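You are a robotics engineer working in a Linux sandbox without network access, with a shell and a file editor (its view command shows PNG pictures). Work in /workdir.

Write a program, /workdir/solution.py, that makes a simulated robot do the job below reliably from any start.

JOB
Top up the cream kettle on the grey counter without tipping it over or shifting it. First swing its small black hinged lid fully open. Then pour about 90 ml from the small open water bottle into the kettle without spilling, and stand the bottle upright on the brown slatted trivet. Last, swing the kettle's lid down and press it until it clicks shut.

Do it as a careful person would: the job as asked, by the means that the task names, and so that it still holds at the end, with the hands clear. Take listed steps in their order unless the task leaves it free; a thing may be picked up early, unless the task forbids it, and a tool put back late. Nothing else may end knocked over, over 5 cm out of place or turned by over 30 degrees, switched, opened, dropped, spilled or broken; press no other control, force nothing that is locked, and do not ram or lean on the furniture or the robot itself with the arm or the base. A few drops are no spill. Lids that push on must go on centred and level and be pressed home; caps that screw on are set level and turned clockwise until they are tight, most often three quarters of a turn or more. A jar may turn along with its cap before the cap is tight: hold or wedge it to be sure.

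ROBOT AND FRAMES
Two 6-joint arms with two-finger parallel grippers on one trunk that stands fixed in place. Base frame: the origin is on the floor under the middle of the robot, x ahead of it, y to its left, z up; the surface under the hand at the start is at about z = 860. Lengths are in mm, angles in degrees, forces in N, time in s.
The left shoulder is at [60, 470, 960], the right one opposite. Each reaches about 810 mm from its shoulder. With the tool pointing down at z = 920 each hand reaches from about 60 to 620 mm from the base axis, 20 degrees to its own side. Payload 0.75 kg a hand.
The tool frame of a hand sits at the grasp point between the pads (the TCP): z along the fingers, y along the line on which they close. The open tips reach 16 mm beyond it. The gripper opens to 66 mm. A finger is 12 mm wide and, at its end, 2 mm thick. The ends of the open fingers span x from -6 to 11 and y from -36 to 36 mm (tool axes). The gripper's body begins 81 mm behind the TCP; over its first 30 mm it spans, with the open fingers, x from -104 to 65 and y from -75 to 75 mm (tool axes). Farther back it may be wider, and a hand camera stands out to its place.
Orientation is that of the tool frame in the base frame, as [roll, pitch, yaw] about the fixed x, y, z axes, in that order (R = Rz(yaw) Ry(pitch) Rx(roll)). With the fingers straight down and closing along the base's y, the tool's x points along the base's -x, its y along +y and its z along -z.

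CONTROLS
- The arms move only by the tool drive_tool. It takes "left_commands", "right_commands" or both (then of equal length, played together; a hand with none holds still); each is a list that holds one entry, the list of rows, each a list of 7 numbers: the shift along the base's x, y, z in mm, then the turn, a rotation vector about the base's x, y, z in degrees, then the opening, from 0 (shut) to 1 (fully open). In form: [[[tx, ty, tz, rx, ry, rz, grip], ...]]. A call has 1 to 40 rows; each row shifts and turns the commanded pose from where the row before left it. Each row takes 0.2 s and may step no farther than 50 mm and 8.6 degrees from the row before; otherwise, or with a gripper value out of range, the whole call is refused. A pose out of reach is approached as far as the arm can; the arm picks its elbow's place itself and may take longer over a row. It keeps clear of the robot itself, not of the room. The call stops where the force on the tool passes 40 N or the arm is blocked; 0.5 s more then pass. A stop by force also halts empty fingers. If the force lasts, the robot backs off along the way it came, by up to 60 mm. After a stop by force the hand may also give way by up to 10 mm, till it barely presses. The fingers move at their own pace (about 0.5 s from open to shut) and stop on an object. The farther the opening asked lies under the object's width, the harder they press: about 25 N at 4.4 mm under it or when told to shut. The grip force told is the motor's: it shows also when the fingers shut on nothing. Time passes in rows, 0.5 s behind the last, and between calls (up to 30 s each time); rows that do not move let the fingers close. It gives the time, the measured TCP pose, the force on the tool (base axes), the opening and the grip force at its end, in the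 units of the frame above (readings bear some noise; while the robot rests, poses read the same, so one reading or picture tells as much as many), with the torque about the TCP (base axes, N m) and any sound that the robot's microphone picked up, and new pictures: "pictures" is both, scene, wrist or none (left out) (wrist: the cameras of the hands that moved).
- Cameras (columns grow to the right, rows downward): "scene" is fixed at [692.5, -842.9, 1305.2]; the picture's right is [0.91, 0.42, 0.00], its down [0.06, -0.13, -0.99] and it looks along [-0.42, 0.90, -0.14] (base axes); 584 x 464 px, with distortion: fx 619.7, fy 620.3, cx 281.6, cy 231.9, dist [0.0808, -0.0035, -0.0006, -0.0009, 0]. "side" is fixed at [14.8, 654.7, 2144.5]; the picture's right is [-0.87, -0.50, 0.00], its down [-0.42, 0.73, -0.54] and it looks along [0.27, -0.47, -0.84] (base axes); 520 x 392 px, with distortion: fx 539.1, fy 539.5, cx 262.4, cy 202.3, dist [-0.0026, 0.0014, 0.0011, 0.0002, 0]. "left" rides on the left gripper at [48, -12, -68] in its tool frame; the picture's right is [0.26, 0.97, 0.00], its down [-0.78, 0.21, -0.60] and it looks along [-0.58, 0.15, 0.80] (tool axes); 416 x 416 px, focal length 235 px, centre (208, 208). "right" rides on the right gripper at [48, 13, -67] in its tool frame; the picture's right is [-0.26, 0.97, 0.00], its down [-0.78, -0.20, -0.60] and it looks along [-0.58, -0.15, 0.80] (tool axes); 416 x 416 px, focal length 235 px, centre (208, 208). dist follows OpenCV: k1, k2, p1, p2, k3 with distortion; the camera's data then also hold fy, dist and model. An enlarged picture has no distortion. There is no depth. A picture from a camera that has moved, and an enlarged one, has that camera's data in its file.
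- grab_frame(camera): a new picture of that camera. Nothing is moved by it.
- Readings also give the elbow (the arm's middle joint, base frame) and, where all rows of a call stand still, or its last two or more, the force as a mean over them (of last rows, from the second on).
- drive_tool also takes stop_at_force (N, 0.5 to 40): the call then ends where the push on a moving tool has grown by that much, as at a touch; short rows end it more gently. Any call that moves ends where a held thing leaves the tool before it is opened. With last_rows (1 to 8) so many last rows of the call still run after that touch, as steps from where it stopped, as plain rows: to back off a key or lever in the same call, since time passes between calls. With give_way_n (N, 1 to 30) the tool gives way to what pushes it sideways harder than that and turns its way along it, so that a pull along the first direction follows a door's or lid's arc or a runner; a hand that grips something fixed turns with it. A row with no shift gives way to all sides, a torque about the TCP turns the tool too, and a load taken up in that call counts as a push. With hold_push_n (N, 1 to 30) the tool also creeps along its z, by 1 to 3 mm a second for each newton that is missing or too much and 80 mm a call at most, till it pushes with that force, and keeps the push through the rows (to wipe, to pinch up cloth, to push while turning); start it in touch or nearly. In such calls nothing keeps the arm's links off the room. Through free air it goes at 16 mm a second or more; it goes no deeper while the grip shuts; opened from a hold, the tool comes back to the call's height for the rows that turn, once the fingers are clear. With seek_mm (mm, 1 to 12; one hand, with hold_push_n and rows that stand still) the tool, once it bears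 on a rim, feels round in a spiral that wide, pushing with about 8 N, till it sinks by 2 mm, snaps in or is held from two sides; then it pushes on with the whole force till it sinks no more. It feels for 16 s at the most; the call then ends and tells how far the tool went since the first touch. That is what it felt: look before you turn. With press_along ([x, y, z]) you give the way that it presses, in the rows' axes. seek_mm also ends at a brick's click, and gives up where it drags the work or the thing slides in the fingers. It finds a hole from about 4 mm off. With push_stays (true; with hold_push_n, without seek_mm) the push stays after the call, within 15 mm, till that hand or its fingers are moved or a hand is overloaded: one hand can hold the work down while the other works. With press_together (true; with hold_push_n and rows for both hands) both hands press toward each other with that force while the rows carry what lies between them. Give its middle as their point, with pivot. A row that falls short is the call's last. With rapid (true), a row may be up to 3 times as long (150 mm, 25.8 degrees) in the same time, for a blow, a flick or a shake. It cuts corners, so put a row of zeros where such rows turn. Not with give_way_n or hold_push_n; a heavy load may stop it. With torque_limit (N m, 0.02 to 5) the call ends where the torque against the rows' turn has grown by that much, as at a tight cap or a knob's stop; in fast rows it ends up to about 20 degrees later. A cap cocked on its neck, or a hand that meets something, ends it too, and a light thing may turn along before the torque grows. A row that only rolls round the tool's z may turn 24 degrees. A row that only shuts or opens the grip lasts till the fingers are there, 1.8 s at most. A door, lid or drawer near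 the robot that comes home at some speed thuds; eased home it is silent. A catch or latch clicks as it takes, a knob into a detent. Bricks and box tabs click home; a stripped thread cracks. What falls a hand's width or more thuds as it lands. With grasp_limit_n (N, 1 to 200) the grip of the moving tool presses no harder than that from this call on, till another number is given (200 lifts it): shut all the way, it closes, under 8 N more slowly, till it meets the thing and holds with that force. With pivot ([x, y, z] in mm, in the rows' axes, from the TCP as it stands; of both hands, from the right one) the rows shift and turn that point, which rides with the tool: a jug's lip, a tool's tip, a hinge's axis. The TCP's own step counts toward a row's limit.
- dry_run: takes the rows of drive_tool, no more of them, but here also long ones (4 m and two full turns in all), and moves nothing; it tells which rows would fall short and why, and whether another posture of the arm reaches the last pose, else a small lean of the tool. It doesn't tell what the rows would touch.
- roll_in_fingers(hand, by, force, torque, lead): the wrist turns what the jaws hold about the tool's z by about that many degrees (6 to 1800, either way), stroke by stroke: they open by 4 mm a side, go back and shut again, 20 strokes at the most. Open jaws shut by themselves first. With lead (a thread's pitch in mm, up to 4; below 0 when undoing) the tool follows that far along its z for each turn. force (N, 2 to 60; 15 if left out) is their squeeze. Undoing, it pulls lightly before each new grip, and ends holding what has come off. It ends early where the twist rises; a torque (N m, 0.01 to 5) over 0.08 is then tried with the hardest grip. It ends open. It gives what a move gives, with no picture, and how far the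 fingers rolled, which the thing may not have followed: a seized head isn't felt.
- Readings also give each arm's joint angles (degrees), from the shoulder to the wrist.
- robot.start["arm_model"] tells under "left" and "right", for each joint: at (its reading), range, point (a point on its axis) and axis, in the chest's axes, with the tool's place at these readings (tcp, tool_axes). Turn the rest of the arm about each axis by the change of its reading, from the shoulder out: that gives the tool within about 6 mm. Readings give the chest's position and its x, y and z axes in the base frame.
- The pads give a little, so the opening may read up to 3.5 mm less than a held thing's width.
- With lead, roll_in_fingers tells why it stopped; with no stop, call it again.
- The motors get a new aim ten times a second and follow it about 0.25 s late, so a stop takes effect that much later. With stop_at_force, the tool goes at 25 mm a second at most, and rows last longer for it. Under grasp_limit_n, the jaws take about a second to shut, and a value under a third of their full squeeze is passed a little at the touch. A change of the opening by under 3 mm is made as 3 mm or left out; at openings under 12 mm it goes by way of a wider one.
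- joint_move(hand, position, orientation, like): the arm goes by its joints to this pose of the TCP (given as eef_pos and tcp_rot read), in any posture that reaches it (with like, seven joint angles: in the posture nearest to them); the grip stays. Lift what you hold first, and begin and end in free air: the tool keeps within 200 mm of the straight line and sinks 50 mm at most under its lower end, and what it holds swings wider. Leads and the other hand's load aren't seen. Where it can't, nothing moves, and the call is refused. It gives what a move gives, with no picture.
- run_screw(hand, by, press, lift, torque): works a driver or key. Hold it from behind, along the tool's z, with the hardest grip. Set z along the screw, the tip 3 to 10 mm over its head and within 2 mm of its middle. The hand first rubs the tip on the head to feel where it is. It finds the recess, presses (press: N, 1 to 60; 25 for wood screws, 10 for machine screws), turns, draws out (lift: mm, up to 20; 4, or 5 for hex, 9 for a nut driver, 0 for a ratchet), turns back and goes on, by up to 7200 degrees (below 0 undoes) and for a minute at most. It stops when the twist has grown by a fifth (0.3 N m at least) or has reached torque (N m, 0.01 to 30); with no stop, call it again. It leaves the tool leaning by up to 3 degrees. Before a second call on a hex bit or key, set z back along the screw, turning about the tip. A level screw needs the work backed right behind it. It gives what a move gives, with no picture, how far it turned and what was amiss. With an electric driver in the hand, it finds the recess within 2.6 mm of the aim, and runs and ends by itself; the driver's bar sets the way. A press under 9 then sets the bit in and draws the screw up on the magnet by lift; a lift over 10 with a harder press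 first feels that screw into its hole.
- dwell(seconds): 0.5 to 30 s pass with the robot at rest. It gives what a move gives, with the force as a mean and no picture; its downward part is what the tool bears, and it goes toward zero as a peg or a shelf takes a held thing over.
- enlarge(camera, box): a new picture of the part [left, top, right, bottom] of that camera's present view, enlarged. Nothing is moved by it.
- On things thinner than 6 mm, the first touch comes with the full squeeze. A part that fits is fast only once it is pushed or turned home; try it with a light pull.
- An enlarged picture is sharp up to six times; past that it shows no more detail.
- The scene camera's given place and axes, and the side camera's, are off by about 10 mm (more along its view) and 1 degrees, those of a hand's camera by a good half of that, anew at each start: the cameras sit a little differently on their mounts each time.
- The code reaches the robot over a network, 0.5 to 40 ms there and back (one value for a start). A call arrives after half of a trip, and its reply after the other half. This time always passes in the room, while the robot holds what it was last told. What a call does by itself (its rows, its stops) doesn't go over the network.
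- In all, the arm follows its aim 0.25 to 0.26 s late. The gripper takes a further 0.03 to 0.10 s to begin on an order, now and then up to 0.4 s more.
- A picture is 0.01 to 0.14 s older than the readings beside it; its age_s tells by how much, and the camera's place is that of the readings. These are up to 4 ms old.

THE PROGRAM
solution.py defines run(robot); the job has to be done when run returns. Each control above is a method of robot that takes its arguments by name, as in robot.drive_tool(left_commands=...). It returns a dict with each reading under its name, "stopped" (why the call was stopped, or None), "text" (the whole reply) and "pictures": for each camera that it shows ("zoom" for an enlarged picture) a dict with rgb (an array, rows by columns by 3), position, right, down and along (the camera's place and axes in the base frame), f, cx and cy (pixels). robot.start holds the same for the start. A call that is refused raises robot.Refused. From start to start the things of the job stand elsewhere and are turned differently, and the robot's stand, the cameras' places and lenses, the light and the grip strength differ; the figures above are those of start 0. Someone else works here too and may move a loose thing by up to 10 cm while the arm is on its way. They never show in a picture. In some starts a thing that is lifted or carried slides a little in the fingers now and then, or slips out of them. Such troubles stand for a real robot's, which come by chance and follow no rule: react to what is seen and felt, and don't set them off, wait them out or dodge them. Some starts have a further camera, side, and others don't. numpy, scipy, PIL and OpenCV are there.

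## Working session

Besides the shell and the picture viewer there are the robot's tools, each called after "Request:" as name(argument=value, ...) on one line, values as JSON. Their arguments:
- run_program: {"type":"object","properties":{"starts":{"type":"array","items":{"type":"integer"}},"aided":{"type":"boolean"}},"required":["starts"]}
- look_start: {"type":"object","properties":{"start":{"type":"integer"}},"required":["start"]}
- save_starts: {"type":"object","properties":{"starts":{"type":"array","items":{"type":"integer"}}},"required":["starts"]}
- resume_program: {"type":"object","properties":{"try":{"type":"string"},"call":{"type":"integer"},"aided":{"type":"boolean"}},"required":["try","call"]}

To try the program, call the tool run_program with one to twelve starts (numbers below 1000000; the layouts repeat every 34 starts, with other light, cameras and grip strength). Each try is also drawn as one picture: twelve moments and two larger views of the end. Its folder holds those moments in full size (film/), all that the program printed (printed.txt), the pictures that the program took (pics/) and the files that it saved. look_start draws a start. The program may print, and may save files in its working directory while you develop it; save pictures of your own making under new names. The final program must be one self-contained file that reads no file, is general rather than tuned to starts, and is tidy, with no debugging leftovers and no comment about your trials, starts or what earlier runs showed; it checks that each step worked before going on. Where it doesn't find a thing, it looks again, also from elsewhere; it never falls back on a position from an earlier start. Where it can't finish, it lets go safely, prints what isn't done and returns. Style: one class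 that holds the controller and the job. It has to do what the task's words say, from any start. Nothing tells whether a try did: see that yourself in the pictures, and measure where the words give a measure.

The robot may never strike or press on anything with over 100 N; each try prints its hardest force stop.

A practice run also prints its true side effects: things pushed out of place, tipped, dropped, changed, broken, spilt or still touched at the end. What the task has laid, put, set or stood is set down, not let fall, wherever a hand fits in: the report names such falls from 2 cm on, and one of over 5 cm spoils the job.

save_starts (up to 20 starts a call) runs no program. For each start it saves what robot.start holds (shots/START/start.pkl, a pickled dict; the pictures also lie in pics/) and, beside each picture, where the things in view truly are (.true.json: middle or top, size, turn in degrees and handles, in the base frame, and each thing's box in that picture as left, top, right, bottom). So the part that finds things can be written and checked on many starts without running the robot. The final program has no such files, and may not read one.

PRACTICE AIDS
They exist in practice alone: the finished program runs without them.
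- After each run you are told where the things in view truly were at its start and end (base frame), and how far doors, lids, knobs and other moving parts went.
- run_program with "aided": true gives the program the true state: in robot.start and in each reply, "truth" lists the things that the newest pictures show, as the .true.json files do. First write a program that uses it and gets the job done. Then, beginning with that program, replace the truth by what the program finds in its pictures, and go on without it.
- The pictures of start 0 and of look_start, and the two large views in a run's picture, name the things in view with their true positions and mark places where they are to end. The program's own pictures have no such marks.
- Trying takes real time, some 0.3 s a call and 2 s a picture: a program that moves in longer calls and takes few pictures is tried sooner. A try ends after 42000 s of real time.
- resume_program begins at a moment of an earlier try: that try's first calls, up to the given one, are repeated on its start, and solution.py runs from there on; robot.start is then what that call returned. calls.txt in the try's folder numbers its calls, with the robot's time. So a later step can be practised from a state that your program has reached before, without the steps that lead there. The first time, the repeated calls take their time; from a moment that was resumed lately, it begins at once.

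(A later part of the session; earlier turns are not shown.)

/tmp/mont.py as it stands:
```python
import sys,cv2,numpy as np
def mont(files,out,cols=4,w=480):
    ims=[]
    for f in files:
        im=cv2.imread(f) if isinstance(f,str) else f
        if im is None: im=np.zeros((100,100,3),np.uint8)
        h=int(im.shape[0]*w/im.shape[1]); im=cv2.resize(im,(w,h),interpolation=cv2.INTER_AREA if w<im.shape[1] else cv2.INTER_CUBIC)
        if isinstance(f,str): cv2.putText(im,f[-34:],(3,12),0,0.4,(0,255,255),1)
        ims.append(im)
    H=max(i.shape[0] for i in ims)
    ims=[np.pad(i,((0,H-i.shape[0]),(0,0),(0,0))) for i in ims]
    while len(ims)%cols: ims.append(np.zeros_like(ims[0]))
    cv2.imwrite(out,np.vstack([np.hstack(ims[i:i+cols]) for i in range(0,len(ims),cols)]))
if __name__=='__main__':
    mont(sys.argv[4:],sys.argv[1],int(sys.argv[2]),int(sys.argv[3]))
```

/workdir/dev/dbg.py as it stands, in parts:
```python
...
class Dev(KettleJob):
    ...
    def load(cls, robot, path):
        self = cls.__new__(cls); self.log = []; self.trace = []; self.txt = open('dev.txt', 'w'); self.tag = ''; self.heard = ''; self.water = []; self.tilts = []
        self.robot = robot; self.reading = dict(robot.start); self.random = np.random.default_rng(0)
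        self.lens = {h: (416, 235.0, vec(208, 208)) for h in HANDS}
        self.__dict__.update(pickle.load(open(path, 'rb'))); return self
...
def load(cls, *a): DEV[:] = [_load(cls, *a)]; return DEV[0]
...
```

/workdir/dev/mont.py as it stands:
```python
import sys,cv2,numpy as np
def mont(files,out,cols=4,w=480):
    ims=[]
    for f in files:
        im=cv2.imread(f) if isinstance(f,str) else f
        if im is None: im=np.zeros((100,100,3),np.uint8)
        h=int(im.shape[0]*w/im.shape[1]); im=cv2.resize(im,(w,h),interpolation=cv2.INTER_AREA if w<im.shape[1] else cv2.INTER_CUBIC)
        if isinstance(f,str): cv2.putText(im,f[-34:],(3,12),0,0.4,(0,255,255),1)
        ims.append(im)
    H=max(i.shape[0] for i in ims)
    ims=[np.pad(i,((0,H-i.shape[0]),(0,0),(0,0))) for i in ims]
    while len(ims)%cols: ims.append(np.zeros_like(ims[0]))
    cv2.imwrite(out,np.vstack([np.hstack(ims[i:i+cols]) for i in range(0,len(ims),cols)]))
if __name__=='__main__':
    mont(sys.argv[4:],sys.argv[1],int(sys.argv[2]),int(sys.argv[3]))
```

View /tmp/m.png

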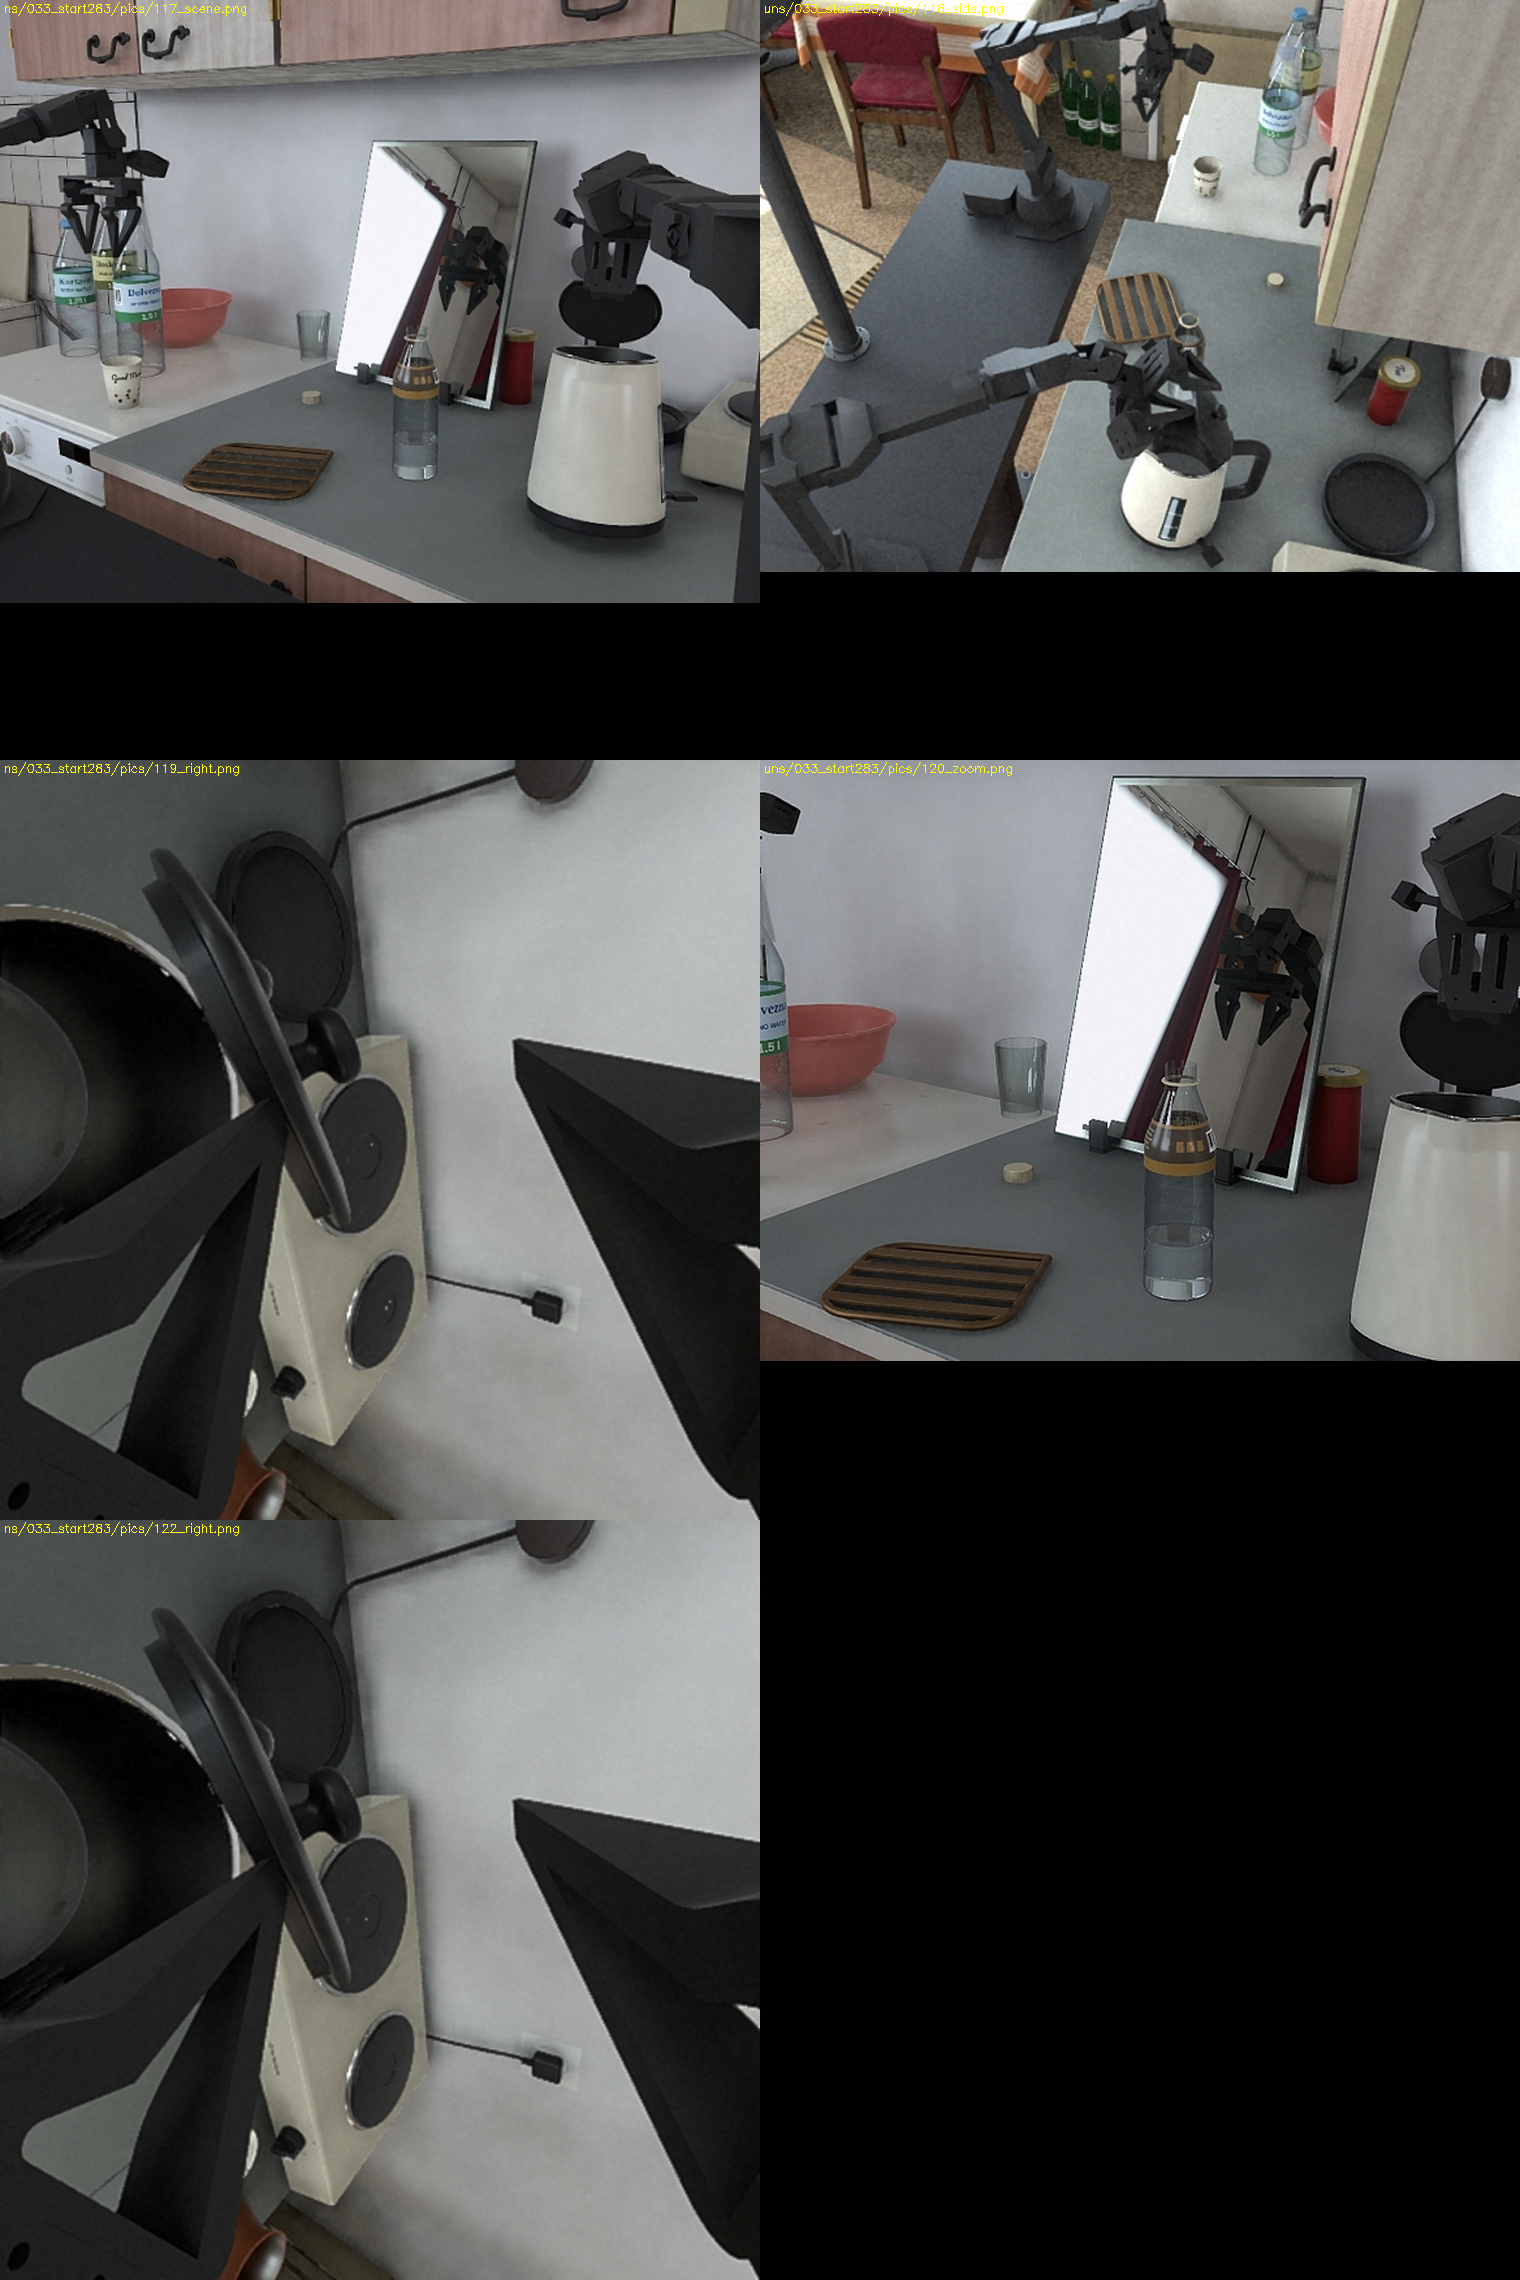

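```bash
cd /workdir; sed -n 135,162p src/10_head.py; sed -n 196,215p src/10_head.py; sed -n 1,138p src/20_shapes.py
```

```text
    return np.stack([np.cos(a) * np.cos(e), np.sin(a) * np.cos(e), np.sin(e)], -1)


def wrap(angle):
    return (angle + 180.0) % 360.0 - 180.0


def grid(*axes):
    """All combinations of the given values, one flat array for each axis."""
    return [a.ravel().astype(float) for a in np.meshgrid(*axes, indexing="ij")]


def lid_pose(angle):
    """Rotation and shift that take points of the shut lid to the lid at this angle (kettle frame)."""
    R = turn(1, angle)
    return R, HINGE - apply(R, HINGE)


def lid_top(radius):
    return 206 - 8 * np.minimum(radius / 58, 1) ** 2


def knob_grip(angle, azimuth, lean):
    """Tool axes, and the knob's place, for a pinch that leans from the lid's normal (kettle frame)."""
    R, t = lid_pose(angle)
    return R @ turn(2, azimuth) @ turn(1, 180.0 - lean), apply(R, KNOB) + t




def bottle_grip(pitch):
    """The bottle's pose in the tool frame, for a tool that points down by pitch."""
    R = turn(1, 90.0 + pitch).T
    return R, BOTTLE_HOLD - GRIP_HEIGHT * R[:, 2]


def pour_poses(opening, azimuth, side, tilts):
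    """Poses of the bottle that tilts toward azimuth over the kettle's opening, held from azimuth + side."""
    toward = direction(azimuth)
    back = np.interp(tilts, (0, 65), (150, 14))
    height = np.interp(tilts, (0, 30, 60, 80, 95, 110), (160, 135, 80, 46, 32, 26))
    tilted = turn(2, azimuth) @ turn(1, tilts)
    lip = opening - back[..., None] * toward + height[..., None] * UP
    return tilted @ turn(2, side), lip - tilted @ vec(LIP[0], 0, LIP[1])


def water_below(tilt, level=None):
    """Millilitres in the bottle up to a level on its axis; without one, all that it holds at this tilt."""


# ---------------------------------------------------------------- outline models
# Each model takes the camera's place in the thing's frame and returns outline points, their
# outward normals, the kind of each edge and whether it can be seen from there.

def ring(radius, z, angle):
    return np.stack(np.broadcast_arrays(radius * np.cos(angle), radius * np.sin(angle), z), -1)


def crease(P, tangent, outward, eye, kind, seen=True):
    N = unit(np.cross(tangent, P - eye))
    return P, N * np.where(dot(N, outward) < 0, -1, 1)[:, None], np.full(len(P), kind), np.ones(len(P), bool) & seen


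def hoop(radius, z, slope, eye, kind, upward, angles, facing=0.1):
    """The near side of a level circle on a turned surface whose radius grows by slope with height."""
    P = ring(radius, z, angles)
    seen = dot(unit(ring(1, -slope, angles)), unit(eye - P)) > facing
    return crease(P, ring(1, 0, angles + np.pi / 2), upward * ring(slope, 1, angles), eye, kind, seen)


def flanks(radius, z, slope, eye, kind):
    """Both side contours of a turned surface."""
    cosine = (radius + slope * (eye[2] - z)) / max(math.hypot(eye[0], eye[1]), 1e-6)
    half = np.arccos(np.clip(cosine, -1, 1))
    angles = math.atan2(eye[1], eye[0]) + np.r_[half, -half]
    radius, z, slope, cosine = (np.tile(a, 2) for a in np.broadcast_arrays(radius, z, slope, cosine))
    return ring(radius, z, angles), unit(ring(1, -slope, angles)), np.full(len(z), kind), np.abs(cosine) < 0.95


def tube(centre, radius, thickness, angles, eye, kind):
    """The outer contour of a level ring with a rounded edge."""
    C = centre + ring(radius, 0, angles)
    across = np.cross(ring(1, 0, angles + np.pi / 2), unit(C - eye))
    N = unit(across) * np.where(dot(across, ring(1, 0, angles)) < 0, -1, 1)[:, None]
    return C + thickness * N, N, np.full(len(C), kind), np.linalg.norm(across, axis=1) > 0.2


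def around(count):
    return np.arange(count) * 2 * np.pi / count


def joined(parts):
    return [np.concatenate(column) for column in zip(*parts)]


def finger_outline(eye):
    """The edges of the open fingers (tool frame)."""
    parts, y = [], FULL_OPENING / 2
    for side in (1, -1):
        k, m, n = np.linspace(2, 45, 18), np.linspace(2, 36, 18), np.linspace(-1, 6.3, 8)
        lines = ((np.c_[-2.27 - 0.339 * k, side * (y + 0.088 * k), 16.66 - k], vec(-1, 0, 0)),
                 (np.c_[7.56 + 0.211 * m, side * (y + 2.12 + 0.407 * m), 16.66 - m], vec(1, side, 0)),
                 (np.c_[n, side * y + 0 * n, 16.66 + 0 * n], UP))
        parts += [crease(P, np.gradient(P, axis=0), outward, eye, DARK) for P, outward in lines]
    return joined(parts)


def kettle_radius(z):
    s = (z - 14.6) / 179.7
    return 79.5 - 20.2 * s + 3.1 * s * (1 - s)


def handle_curve():
    def corner(a, b, c, count):
        s = np.linspace(0, 1, count, endpoint=False)[:, None]
        return (1 - s) ** 2 * a + 2 * s * (1 - s) * b + s ** 2 * c
    a, b, c, d = vec(66, 0, 174.8), vec(120.8, 0, 179.6), vec(128.6, 0, 44.8), vec(82, 0, 33.3)
    b0, b1, c0, c1 = b - 35.2 * unit(b - a), b + 35.2 * unit(c - b), c - 29.4 * unit(c - b), c + 29.4 * unit(d - c)
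    return np.vstack([np.linspace(a, b0, 4, endpoint=False), corner(b0, b, b1, 9),
                      np.linspace(b1, c0, 9, endpoint=False), corner(c0, c, c1, 8), np.linspace(c1, d, 3)])


def knob_outline(eye):
    """The part of the knob's contour that doesn't lie before the equally dark lid."""
    P, N, kind, _ = tube(KNOB, 8.0, 3.6, around(20), eye, DARK)
    behind = P + (P - eye) * ((P[:, 2] - 201) / np.maximum(eye[2] - P[:, 2], 1))[:, None]
    return P, N, kind, (np.hypot(behind[:, 0], behind[:, 1]) > 64) & (N[:, 2] > -0.6) & (unit(eye - KNOB)[2] > -0.2)


def lid_outline(eye, angle):
    """The lid's edge and its knob, at this angle (kettle frame)."""
    R, t = lid_pose(angle)
    eye = R.T @ (eye - t)
    angles = np.radians(np.linspace(-137, 137, 70 if np.linalg.norm(eye - KNOB) < 200 else 46))
    P, N, kind, seen = tube(194.9 * UP, 56.0, 3.0, angles, eye, DARK)
    view = unit(eye - P)
    far = (dot(view, ring(1, 0, angles)) < 0.25 * view[:, 2]) | ((angle > 20) & (P[:, 0] < 35))
    edge = P, N, kind, seen & far & (np.abs(view[:, 2]) > 0.24) & (P[:, 0] < 55)
    P = np.linspace((LID_FRONT, -32, 197.6), (LID_FRONT, 32, 197.6), 10)
    front = crease(P, vec(0, 1, 0), vec(-1, 0, 0), eye, DARK, np.abs(unit(eye - P)[:, 2]) > 0.5)
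    P, N, kind, seen = joined([edge, front, knob_outline(eye)])
    return P @ R.T + t, N @ R.T, kind, seen


def kettle_fittings(eye):
    """The outlines of the handle and of the water gauge."""
    C = handle_curve()
    across = np.cross(unit(np.gradient(C, axis=0)), unit(C - eye))
    parts = [(C + 10.9 * N, N, np.full(len(C), DARK), np.linalg.norm(across, axis=1) > 0.5)
             for N in (unit(across), -unit(across))]
    z, gauge = np.linspace(37, 136, 12), math.radians(-102.2)
    for side, end in ((1, 142.6), (-1, 31.0)):
        angles = gauge + side * 12.2 / kettle_radius(z)
        P = ring(kettle_radius(z), z, angles)
        parts.append(crease(P, np.gradient(P, axis=0), side * ring(1, 0, angles + np.pi / 2), eye, DARK,
                            dot(unit(ring(1, 0.1, angles)), unit(eye - P)) > 0.3))
        parts.append(hoop(kettle_radius(end), end, -0.1, eye, DARK, side,
                          gauge + vec(-8, 0, 8) / kettle_radius(end), 0.3))
    return parts


def kettle_outline(eye, lid=0.0, fittings=True):
    """lid is the lid's angle, or None to leave the lid out."""
    z = np.linspace(24, 164, 24)
    rim = np.radians(np.linspace(-125, 125, 44)) if fittings else around(60)
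    parts = [flanks(kettle_radius(z), z, kettle_radius(z + 0.5) - kettle_radius(z - 0.5), eye, LIGHT),
             hoop(79.5, 13.1, -0.08, eye, LIGHT, -1, around(60), 0.05),
             hoop(79.3, -0.2, 0.0, eye, DARK, -1, around(60), 0.05),
             hoop(59.2, 192.6, -0.1, eye, LIGHT, 1, rim, 0.05)]
    parts += kettle_fittings(eye) if fittings else []
    parts += [] if lid is None else [lid_outline(eye, lid)]
    P, N, kind, seen = joined(parts)
    sight = P[:, None] + unit(eye - P)[:, None] * np.linspace(8, 260, 22)[:, None]
    inside = (np.abs(sight[..., 2] - 100) < 100) & (np.hypot(sight[..., 0], sight[..., 1]) < 76.5 - 0.1 * sight[..., 2])
    if fittings:
        inside |= (np.linalg.norm(sight - (-58, 0, 178), axis=-1) < 24) & (P[:, 2:] < 170)
    if lid is not None:
        inside |= (lid_distance(sight, lid, knob=False) < 1) & (P[:, 2:] < RIM_Z)
    return P, N, kind, seen & ~inside.any(1)


def bottle_outline(eye):
    z = np.linspace(130, 154, 8)
    radius = partial(np.interp, xp=BOTTLE_Z, fp=BOTTLE_R)
    parts = [hoop(*LABEL, 0, eye, ORANGE, -1, around(48)), hoop(31.0, 126.9, 0, eye, ORANGE, 1, around(48)),
             hoop(24.9, 155.4, -0.4, eye, ORANGE, -1, around(36)), hoop(23.2, 159.4, -0.4, eye, ORANGE, 1, around(36)),
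```

```bash
cd /workdir; grep -n "def close_in" -A62 src/4*.py | cut -d- -f3- | cut -c1-130; grep -n "def lid_in_view" -A40 src/20_shapes.py | cut -c1-130; sed -n 80,140p dev/dbg.py
```

```text
src/45_find.py:149:    def close_in(self, hand, thing, grip, away, standoffs):
        """Approaches a grip (point, tool axes, its hold on the point, wrist branch; in the thing's frame)
        and looks from each stand-off. Returns by how much the point lies off its estimate, or None, with
        the hand drawn back, if the thing isn't seen where it was."""
        point, axes, hold, branch = grip
        planned, shift = getattr(self, thing), 0.0

        def pose_at(distance):
            R, t = self.standing(getattr(self, thing))
            return R @ (point + distance * away - axes @ hold) + t + shift, R @ axes

        first = pose_at(standoffs[0])
        if not self.travel(hand, self.solve(hand, *first, branch), 20):
            return None
        for distance in standoffs:
            self.glide(hand, *pose_at(distance), within=2.0)
            doubt, reach = 22 if distance == standoffs[0] else 12, 120 if distance > 140 else 0
            seen = self.sight(self.snapshot(hand), thing, doubt, reach)
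            change = getattr(self, thing) - planned
            if seen is None or np.linalg.norm(change[:2]) > 25 or abs(wrap(change[2])) > 12:
                self.retreat(hand, first[0])
                return None
            R, t = self.standing(getattr(self, thing))
            shift = seen[0] @ (point if thing == "kettle" else point[2] * UP) + seen[1] - R @ point - t
        return shift
259:def lid_in_view(view, R, t):
260-    """The score and angle of the lid's best match, for a kettle at pose R, t in the camera's frame."""
261-    results = []
262-    for angle in np.r_[np.arange(-2, 5, 0.25), np.arange(76, 87, 1.0)]:
263-        X, uv, normal, kind = outline_in_view(view, partial(lid_outline, angle=angle), R, t)
264-        strength = edge_strength(view["images"], uv[:, None], normal, kind, 1.0) if len(X) else np.zeros(1)
265-        results.append((np.tanh(strength / 30).sum() / max(len(X), 12), angle))
266-    return max(results)
267-
268-
269-def slide_in_view(view, R, t, slides):
270-    """The score of the best of these slides down from the pose R, t in the camera's frame, and that slide.
271-    The holding hand's camera sees all of the label's lower edge from below, the far half through the wall."""
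272-    rgb = cv2.GaussianBlur(np.asarray(view["rgb"], np.float32), (0, 0), 1.2) + 7
273-    dark, orange = -np.log(rgb.mean(2)) / 0.4, np.log(rgb[..., 0] / rgb[..., 2]) / 0.2
274-    slide, depth = grid(slides, np.arange(-12, 13, 2))
275-    edge = ring(*LABEL, around(72))
276-    facing = dot(ring(1, 0, around(72)), unit(-R.T @ t - edge))
277-    X = (edge + np.c_[depth - 2, 0 * depth, -slide][:, None]) @ R.T + t
278-    uv = pixels(view, X)
279-    normal = unit(np.gradient(uv, axis=1)[..., ::-1] * (1, -1))
280-    normal *= np.sign(dot(normal, pixels(view, X + R[:, 2]) - uv))[..., None]
281-    seen, scores = in_picture(view, uv), -0.004 * np.abs(depth)
282-    for image, half in ((dark, facing < -0.25), (orange, facing < -0.25), (orange, facing > 0.25)):
283-        contrast = np.tanh(sample(image, uv + 3 * normal) - sample(image, uv - 3 * normal))
284-        scores += (contrast * seen * half).sum(1) / np.maximum((seen * half).sum(1), 12) / 3
285-    return scores.max(), slide[scores.argmax()]
286-
287-
288-def level_scores(view, R, t):
289-    """How plainly the rim of a water surface shows at each of LEVELS, for a bottle at pose R, t in the
290-    camera's frame. Refraction adds other arcs, so the near and the far half of the rim both count."""
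291-    smooth = cv2.GaussianBlur(np.sqrt(np.asarray(view["rgb"], np.float32).mean(2) + 10), (0, 0), 0.9)
292-    gy, gx = np.gradient(smooth)
293-    tensor = cv2.GaussianBlur(np.dstack([gx * gx, gx * gy, gy * gy]), (0, 0), 1.0)
294-    up = view["axes"][2]
295-    across = unit(np.cross(up, t))
296-    halves = []
297-    for side in (1, -1):
298-        angles = np.radians(np.linspace(18, 162, 50))[:, None]
299-        rim = WATER_RADIUS * (np.cos(angles) * across + side * np.sin(angles) * np.cross(up, across))
traced('measure_lid', lambda s, a, r: (r, s.truth()))
traced('survey', lambda s, a, r: (s.calibration['left'][:6], s.calibration['right'][:6], s.truth()))
for n in ('unlatch', 'swing_lid', 'press_home'): traced(n, lambda s, a, r: None)
traced('plan_stand', lambda s, a, r: None)
traced('plan_pour', lambda s, a, r: None)
def slip(s):
    if not s.held or 'small water bottle' not in s.T: return ''
    R, t = s.bottle_pose(); T = s.T['small water bottle']
    return 'true-est %s tilt %s/%.0f' % (np.array(T['centre']) - t - 104 * R[:, 2], T['tilt'], s.tilt())
traced('pick', lambda s, a, r: (r, a, s.state(a[0])))
traced('put', lambda s, a, r: s.bottle)
traced('carry', lambda s, a, r: None if r else 'FAILED')
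traced('do_leg', lambda s, a, r: None if r else 'FAILED')
traced('measure_water', lambda s, a, r: (r, np.array(s.water), slip(s)))
traced('pour_helping', lambda s, a, r: (a[1], s.tilts[-1], 'az %d side %d' % (wrap(a[0][1] - s.kettle[2]), a[0][2])))
traced('plan_leg', lambda s, a, r: r)
traced('top_up', lambda s, a, r: ('POURED', s.water[0] - s.water[-1], s.T.get('small water bottle', {}).get('centre'), s.T.get('metal trivet', {}).get('centre')))

_agreed = agreed_level
def agreed_level(profiles):
    r = _agreed(profiles); p = profiles[-1]
    DEV[0].say('  level view %.2f (%.2f)' % (LEVELS[p.argmax()], p.max()), '' if r is None else '-> %.2f' % r); return r
DEV = []
_slide, _lidv = slide_in_view, lid_in_view
def slide_in_view(*a):
    r = _slide(*a)
    if r[0] < 0.45 or abs(r[1]) > 5: DEV[0].say('  slide view', *r, 'at tilt %.0f' % DEV[0].tilt())
    return r
def lid_in_view(*a):
    r = _lidv(*a); DEV[0].say('  lid view', *r); return r
_load = Dev.load.__func__; _init = Dev.__init__
def load(cls, *a): DEV[:] = [_load(cls, *a)]; return DEV[0]
def init(self, robot): DEV[:] = [self]; _init(self, robot)
Dev.load = classmethod(load); Dev.__init__ = init
```

```bash
cd /workdir; dev/build.sh; cat src/40_see.py | sed -n 1,130p; sed -n 215,258p src/20_shapes.py; ls runs/032_start283 runs/032_start283/pics | tr '\n' ' '
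```

```text
1996 solution.py

    # ------------------------------------------------------------ seeing and calibrating

    def camera_pose(self, hand, q, load, values):
        """The camera's axes and place for motor angles q, under calibration values (..., 14)."""
        yielding = np.concatenate([0 * values[..., :1], values[..., 6:11]], -1) * load
        p, R = forward(self.shoulder[hand], q + values[..., :6] + yielding)[:2]
        axes, eye = self.mount[hand]
        skew, tips = from_rotvec(values[..., 11:]), vec(PAD_X, 0, 10)
        return R @ skew @ axes, p + apply(R, tips + apply(skew, eye - tips))

    def make_view(self, hand, picture):
        q = self.motor_angles(hand)
        view = {"hand": hand, "q": q, "load": gravity_load(q, self.payload(hand)), "picture": picture,
                "rgb": picture["rgb"], "f": picture["f"], "centre": vec(picture["cx"], picture["cy"]),
                "images": feature_images(picture["rgb"]), "blurred": {},
                "free": np.ones(picture["rgb"].shape[:2], np.float32)}
        axes, eye = self.mount[hand]
        y = self.reading[hand + "_opening"] / 2
        for side in (1, -1):
            corners = np.array([(x, side * (y + out), z) for x, out, z in (
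                (-4, -1.5, 18), (9.5, -1.5, 18), (9.5, 4, 18),
                (-25, 2, -45), (-25, 30, -45), (24, 2, -45), (24, 30, -45))])
            hull = cv2.convexHull(np.round(pixels(view, (corners - eye) @ axes)).astype(np.int32))
            cv2.fillConvexPoly(view["free"], hull, 0.0)
        return self.place_view(view)

    def place_view(self, view):
        hand = view["hand"]
        view["axes"], view["eye"] = self.camera_pose(hand, view["q"], view["load"], self.calibration[hand])
        return view

    def snapshot(self, hand, target=None, radius=None):
        """A new view from a hand; with a target, enlarged to a ball of that radius round it."""
        if target is not None:
            size, f, centre = self.lens[hand]
            q = self.motor_angles(hand)
            axes, eye = self.camera_pose(hand, q, gravity_load(q, self.payload(hand)), self.calibration[hand])
            X = (target - eye) @ axes
            half = max(f * radius * np.linalg.norm(X) / max(X[2], 1.0) ** 2, size / 12)
            if half < 0.42 * size:
                middle = np.clip(X[:2] / X[2] * f + centre, half, size - half)
                box = [int(round(v)) for v in np.r_[middle - half, middle + half]]
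                return self.make_view(hand, self.call("enlarge", camera=hand, box=box)["pictures"]["zoom"])
        return self.make_view(hand, self.call("grab_frame", camera=hand)["pictures"][hand])

    def calibrate_mount(self, hand, pictures):
        """Finds where the camera truly sits on the hand from the open fingers in its pictures."""
        blend = dict(pictures[0], rgb=np.mean([picture["rgb"] for picture in pictures], 0))
        view = self.make_view(hand, blend)
        view["free"][:] = 1
        axes, eye = self.mount[hand]
        R, t = axes.T, -axes.T @ eye
        X, _, normal, kind = outline_in_view(view, finger_outline, R, t)
        steps = np.arange(-20, 21, 2)
        shifts = np.stack(grid(steps, steps, steps), -1)
        images = [cv2.GaussianBlur(image, (0, 0), 1.5) for image in view["images"]]
        score = np.tanh(edge_strength(images, pixels(view, X[:, None] + shifts), normal, kind, 3.0) / 30).mean(0)
        fit = fit_outline(view, finger_outline, R, t + shifts[score.argmax()], (6, 5, 4, 3, 2, 2), vec(0, 0, 10),
                          (0.4, 8))
        if fit is None or fit["quality"] < 0.6:
            return False
        self.mount[hand] = (fit["R"].T, -fit["R"].T @ fit["t"])
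        return True

    def thing_model(self, thing):
        """Outline model and middle of the kettle or the bottle."""
        if thing == "kettle":
            return partial(kettle_outline, lid=self.lid), 160 * UP
        return bottle_outline, 130 * UP

    def match(self, view, thing, R, t, doubt, slack=3.0):
        """Fits a thing that is expected at the base-frame pose R, t, give or take doubt mm and slack degrees."""
        model, middle = self.thing_model(thing)
        R, t = view["axes"].T @ R, to_camera(view, t)
        centre = R @ middle + t
        scale = view["f"] / max(centre[2], 40.0)
        steps = np.linspace(-doubt, doubt, 2 * int(np.clip(doubt * scale / 2, 2, 12)) + 1)
        depths = steps[::len(steps) // 2] * 0.5 if centre[2] < 250 else [0.0]
        shifts = np.stack(grid(steps, steps, depths), -1) @ swing(UP, centre).T
        width = max((steps[1] - steps[0]) * scale, 2.0)
        wide = min(2.5 * width, 12.0)
        fits = [fit_outline(view, model, R, t + shift, (wide, wide, 0.7 * wide, 4, 3, 3, 2, 2), middle,
                            (slack, max(doubt, 20)))
                for shift in (shifts[outline_scores(view, model, R, t, shifts, width).argmax()], 0)]
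        quality, support = (0.42, 42) if thing == "bottle" else (0.5, 22 if centre[2] < 200 else 40)
        return best_fit(fit for fit in fits if fit and fit["quality"] > quality and fit["support"] > support)

    def search(self, view, thing, low, high):
        """Looks for a standing thing all over a rectangle of the counter."""
        plain = partial(kettle_outline, lid=None, fittings=False) if thing == "kettle" else bottle_outline
        axes, found = view["axes"], []
        calibrated = sum(s["view"]["hand"] == view["hand"] for s in self.sightings) > 2
        steps, extra = np.arange(-30, 31, 5.0), 0 if calibrated else 60
        shifts = np.stack(grid(steps, steps, [0] if calibrated else [-36, -18, 0, 18, 36]), -1)
        for x, y in zip(*grid(*(np.arange(a - extra, b + extra + 30, 60) for a, b in zip(low, high)))):
            t = to_camera(view, vec(x, y, COUNTER_Z))
            scores = outline_scores(view, plain, axes.T, t, shifts @ axes, 7 * view["f"] / np.linalg.norm(t))
            found.append((scores.max(), axes.T, t + shifts[scores.argmax()] @ axes))
        fits = []
        for score, R, t in sorted(found, key=lambda entry: -entry[0])[:5]:
            rough = score > 1.5 and fit_outline(view, plain, R, t, (7, 7, 5, 4, 3), 130 * UP)
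            if rough:
                R, t = self.seen_pose(view, rough)
                for yaw in self.likely_yaws(view, R, t) if thing == "kettle" else [0.0]:
                    fit = self.match(view, thing, R @ turn(2, yaw), t, 5, 4.0)
                    upright = fit and (axes @ fit["R"])[2, 2] > 0.975
                    if upright and abs(self.seen_pose(view, fit)[1][2] - COUNTER_Z) < 20 + extra:
                        fits.append(fit)
        return best_fit(fits)

    def likely_yaws(self, view, R, t):
        """The three turns about its axis that suit the picture best, for a kettle at the pose R, t."""
        model, yaws, t = self.thing_model("kettle")[0], np.arange(0, 360, 6.0), to_camera(view, t)
        scores = np.array([outline_scores(view, model, view["axes"].T @ R @ turn(2, yaw), t, np.zeros((1, 3)),
                                          4 * view["f"] / np.linalg.norm(t))[0] for yaw in yaws])
        peaks = (scores >= np.roll(scores, 1)) & (scores >= np.roll(scores, -1))
        return yaws[np.argsort(-scores * peaks)[:3]]

    def search_trivet(self, view):
        """Matches the trivet's slats to the counter as seen from above; returns a score and its place."""
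        pixel = 3.0
        xs, ys = np.arange(100, 780, pixel), np.arange(-200, 700, pixel)
        P = np.stack(grid(xs, ys, [COUNTER_Z + TRIVET_TOP]), -1).reshape(len(xs), len(ys), 3)
        X = to_camera(view, P)
        uv = pixels(view, X)
        free = in_picture(view, uv) & (X[..., 2] > 0)
        hidden = self.sight_gap(view["hand"], view["eye"], P[::4, ::4], loaded=True) < 8
        free &= ~np.kron(hidden, np.ones((4, 4), bool))[:len(xs), :len(ys)]
        if not free.any():
    return np.tanh(strength / 25).sum(0) / math.sqrt(len(X))


def fit_outline(view, model, R, t, reaches, middle, slack=(4.0, 30.0)):
    """Fits a model's pose in the camera's frame to the edges within each of the reaches (pixels) in turn.

    slack is how far the first pose may be off (degrees, mm). The result holds the pose, its
    information matrix (turn about middle in radians, then shift) and the share of edges that match.
    """
    first_R, first_middle = R, R @ middle + t
    prior = np.diag(np.repeat([math.radians(slack[0]), slack[1]], 3) ** -2.0)
    for reach in reaches:
        X, uv, normal, kind = outline_in_view(view, model, R, t)
        if len(X) < 20:
            return None
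        offsets = np.arange(-reach - 0.5, reach + 0.6, 0.5)
        strength = edge_strength(view["images"], uv[:, None] + offsets[:, None] * normal[:, None], normal, kind, 1.0)
        inner = strength[:, 1:-1]
        peaks = (inner >= strength[:, :-2]) & (inner > strength[:, 2:]) & (inner > 3)
        merit = peaks * np.sqrt(np.abs(inner)) * np.exp(-0.5 * (offsets[1:-1] / reach) ** 2)
        best, rows = merit.argmax(1) + 1, np.arange(len(X))
        before, peak, after = (strength[rows, best + k] for k in (-1, 0, 1))
        trust = peaks.any(1) * np.clip(peak / 15, 0, 1)
        gap = offsets[best] + np.clip(0.25 * (before - after) / np.minimum(before - 2 * peak + after, -1e-6), -1, 1)
        centre = R @ middle + t
        pull = view["f"] / X[:, 2:] * np.c_[normal, -dot(normal, X[:, :2] / X[:, 2:])]
        J = np.c_[np.cross(X - centre, pull), pull]
        drift = np.r_[np.radians(to_rotvec(R @ first_R.T)), centre - first_middle]
        step, scale = np.zeros(6), max(0.5, reach / 4)
        for _ in range(5):
            weight = trust / (1 + ((gap - J @ step) / scale) ** 2) ** 2 / (2 * scale) ** 2
            information = J.T @ (J * weight[:, None])
            step = np.linalg.solve(information + prior, J.T @ (weight * gap) - prior @ drift)
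        R = from_rotvec(np.degrees(step[:3])) @ R
        t = centre + step[3:] - R @ middle
    matched = trust * (np.abs(gap - J @ step) < 2.2 * scale)
    return {"R": R, "t": t, "middle": middle, "information": information,
            "quality": float(matched.mean()), "support": float(matched.sum())}


def best_fit(fits):
    return max(fits, key=lambda fit: fit["support"] * fit["quality"], default=None)


runs/032_start283: calls.txt dev.txt film film.png log.pkl pics printed.txt solution.py state82.pkl trace.pkl  runs/032_start283/pics: 000_left.json 000_left.png 000_right.json 000_right.png 000_scene.json 000_scene.png 000_side.json 000_side.png 002_right.json 002_right.png 005_right.json 005_right.png 009_right.json 009_right.png 013_right.json 013_right.png 018_right.json 018_right.png 022_right.json 022_right.png 027_left.json 027_left.png 032_left.json 032_left.png 036_left.json 036_left.png 042_left.json 042_left.png 045_left.json 045_left.png 051_zoom.json 051_zoom.png 057_left.json 057_left.png 061_left.json 061_left.png 064_left.json 064_left.png 068_left.json 068_left.png 076_right.json 076_right.png 080_right.json 080_right.png 101_zoom.json 101_zoom.png 108_right.json 108_right.png 111_right.json 111_right.png 124_scene.json 124_scene.png 125_right.json 125_right.png 129_zoom.json 129_zoom.png 
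```

```bash
cd /workdir; python3 dev/mont.py /tmp/m.png 2 830 runs/032_start283/pics/{111_right,125_right,129_zoom}.png runs/031_start283/pics/109_right.png; cat dev/off.py | head -40
```

```text
"""offline helpers: load solution namespace and logs"""
import pickle, sys, glob, json, os, numpy as np, cv2
np.set_printoptions(suppress=True, linewidth=200, precision=2)
exec(''.join(open(f).read() for f in sorted(glob.glob('/workdir/src/[0-9]*.py'))))
class FakeRobot:
    class Refused(Exception): pass
    def __init__(s, n): s.start = pickle.load(open(f'/workdir/shots/{n}/start.pkl', 'rb'))
def truth_of(n):
    T = {}
    for f in glob.glob(f'/workdir/shots/{n}/pics/*.true.json'):
        for t in json.load(open(f))['things']: T[t['name']] = t
    return T
def places_of(T):
    return vec(*T['kettle lid']['centre'][:2], T['kettle']['yaw']) if abs(T['kettle lid']['now']) < 1 else vec(*(np.array(T['kettle lid']['pivot']) - 58 * direction(T['kettle']['yaw']))[:2], T['kettle']['yaw']), vec(*T['small water bottle']['centre'][:2], 0), vec(*T['metal trivet']['centre'][:2], T['metal trivet']['yaw'])
def view_of(e):
    v = dict(e['view']); v['rgb'] = e['pic']['rgb']; v['images'] = feature_images(v['rgb']); v['blurred'] = {}; v['free'] = np.ones(v['rgb'].shape[:2], np.float32)
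    axes, eye = e['mount']; y = e['op'] / 2
    for side in (1, -1):
        corners = np.array([(x, side * (y + out), z) for x, out, z in ((-4, -1.5, 18), (9.5, -1.5, 18), (9.5, 4, 18), (-25, 2, -45), (-25, 30, -45), (24, 2, -45), (24, 30, -45))])
        cv2.fillConvexPoly(v['free'], cv2.convexHull(np.round(pixels(v, (corners - eye) @ axes)).astype(np.int32)), 0.0)
    return v
def draw(v, model, R, t, s=2, im=None, col=(0, 255, 0), gain=1.0):
    if im is None: im = cv2.resize(np.clip(v['rgb'][..., ::-1] * gain, 0, 255).astype(np.uint8), None, fx=s, fy=s, interpolation=cv2.INTER_CUBIC)
    X, uv, n, k = outline_in_view(v, model, R, t)
    for p in uv: cv2.circle(im, tuple(int(round(x)) for x in (p * s - .5) * 8), 8, col, -1, cv2.LINE_AA, 3)
    return im
```

View /tmp/m.png

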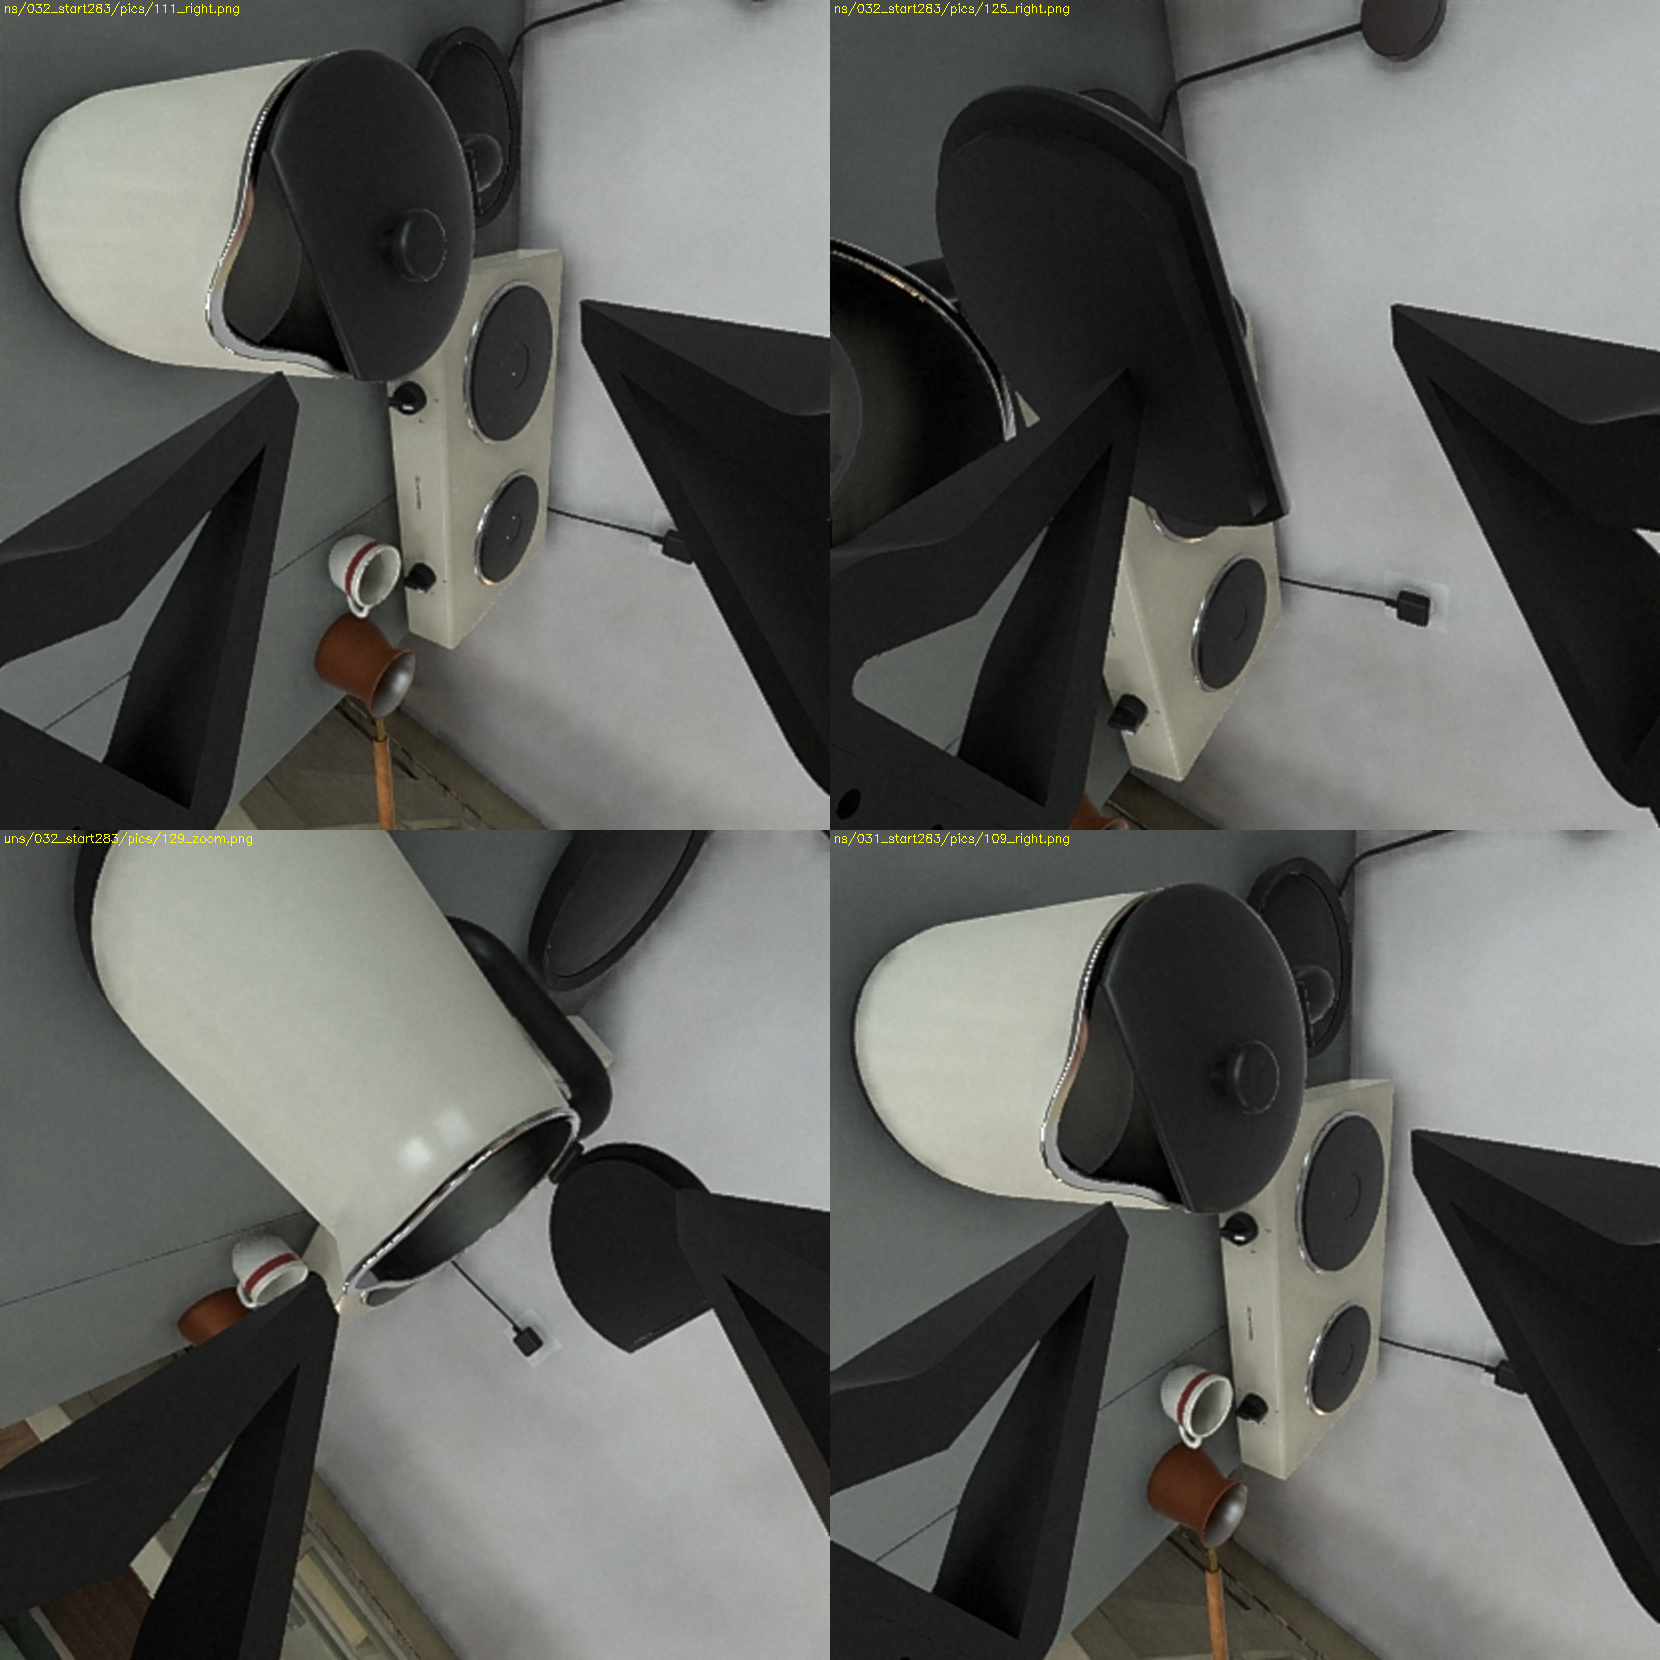

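```bash
cd /workdir; cat > /tmp/p1.py <<'E'
exec(open('/workdir/dev/off.py').read())
L = pickle.load(open('/workdir/runs/032_start283/log.pkl','rb'))
for i,e in enumerate(L): print(i, e['n'], e['tag'], e['lid'], e['op'], e['kettle'])
E
python3 /tmp/p1.py | tail -8; cat runs/032_start283/pics/125_right.json | head -c 700; python3 - <<'E'
import cv2,numpy as np
o=[]
for f,box in (('runs/032_start283/pics/125_right.png',(30,30,260,290)),('runs/033_start283/pics/119_right.png',(40,30,270,290))):
    im=cv2.imread('/workdir/'+f).astype(float); im=np.clip((im/255)**0.8*255*2.6-60,0,255).astype(np.uint8)
    o.append(cv2.resize(im[box[1]:box[3],box[0]:box[2]],None,fx=4,fy=4,interpolation=cv2.INTER_CUBIC))
cv2.imwrite('/tmp/m.png',np.hstack(o))
E
```

```text
16 51 survey 0.0 66.0 [ 486.33 -221.43   16.77]
17 54 survey 0.0 66.0 [ 486.22 -221.24   16.79]
18 61 close_in 0.0 66.0 [ 486.19 -221.17   16.8 ]
19 64 close_in 0.0 66.0 [ 485.97 -221.06   16.73]
20 82 measure_lid None 65.6 [ 485.82 -220.97   16.69]
21 88 close_in 2.8 65.6 [ 486.   -220.38   16.6 ]
22 90 close_in 2.8 65.6 [ 486.16 -220.34   16.63]
23 106 measure_lid None 65.6 [ 486.28 -220.32   16.65]
{"position": [461.8, -178.7, 1208.1], "right": [0.4815, -0.1014, 0.8705], "down": [-0.3782, -0.92, 0.102], "along": [0.7907, -0.3783, -0.4814], "f": 235.3, "cx": 208.0, "cy": 208.0, "age_s": 0.048}
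```

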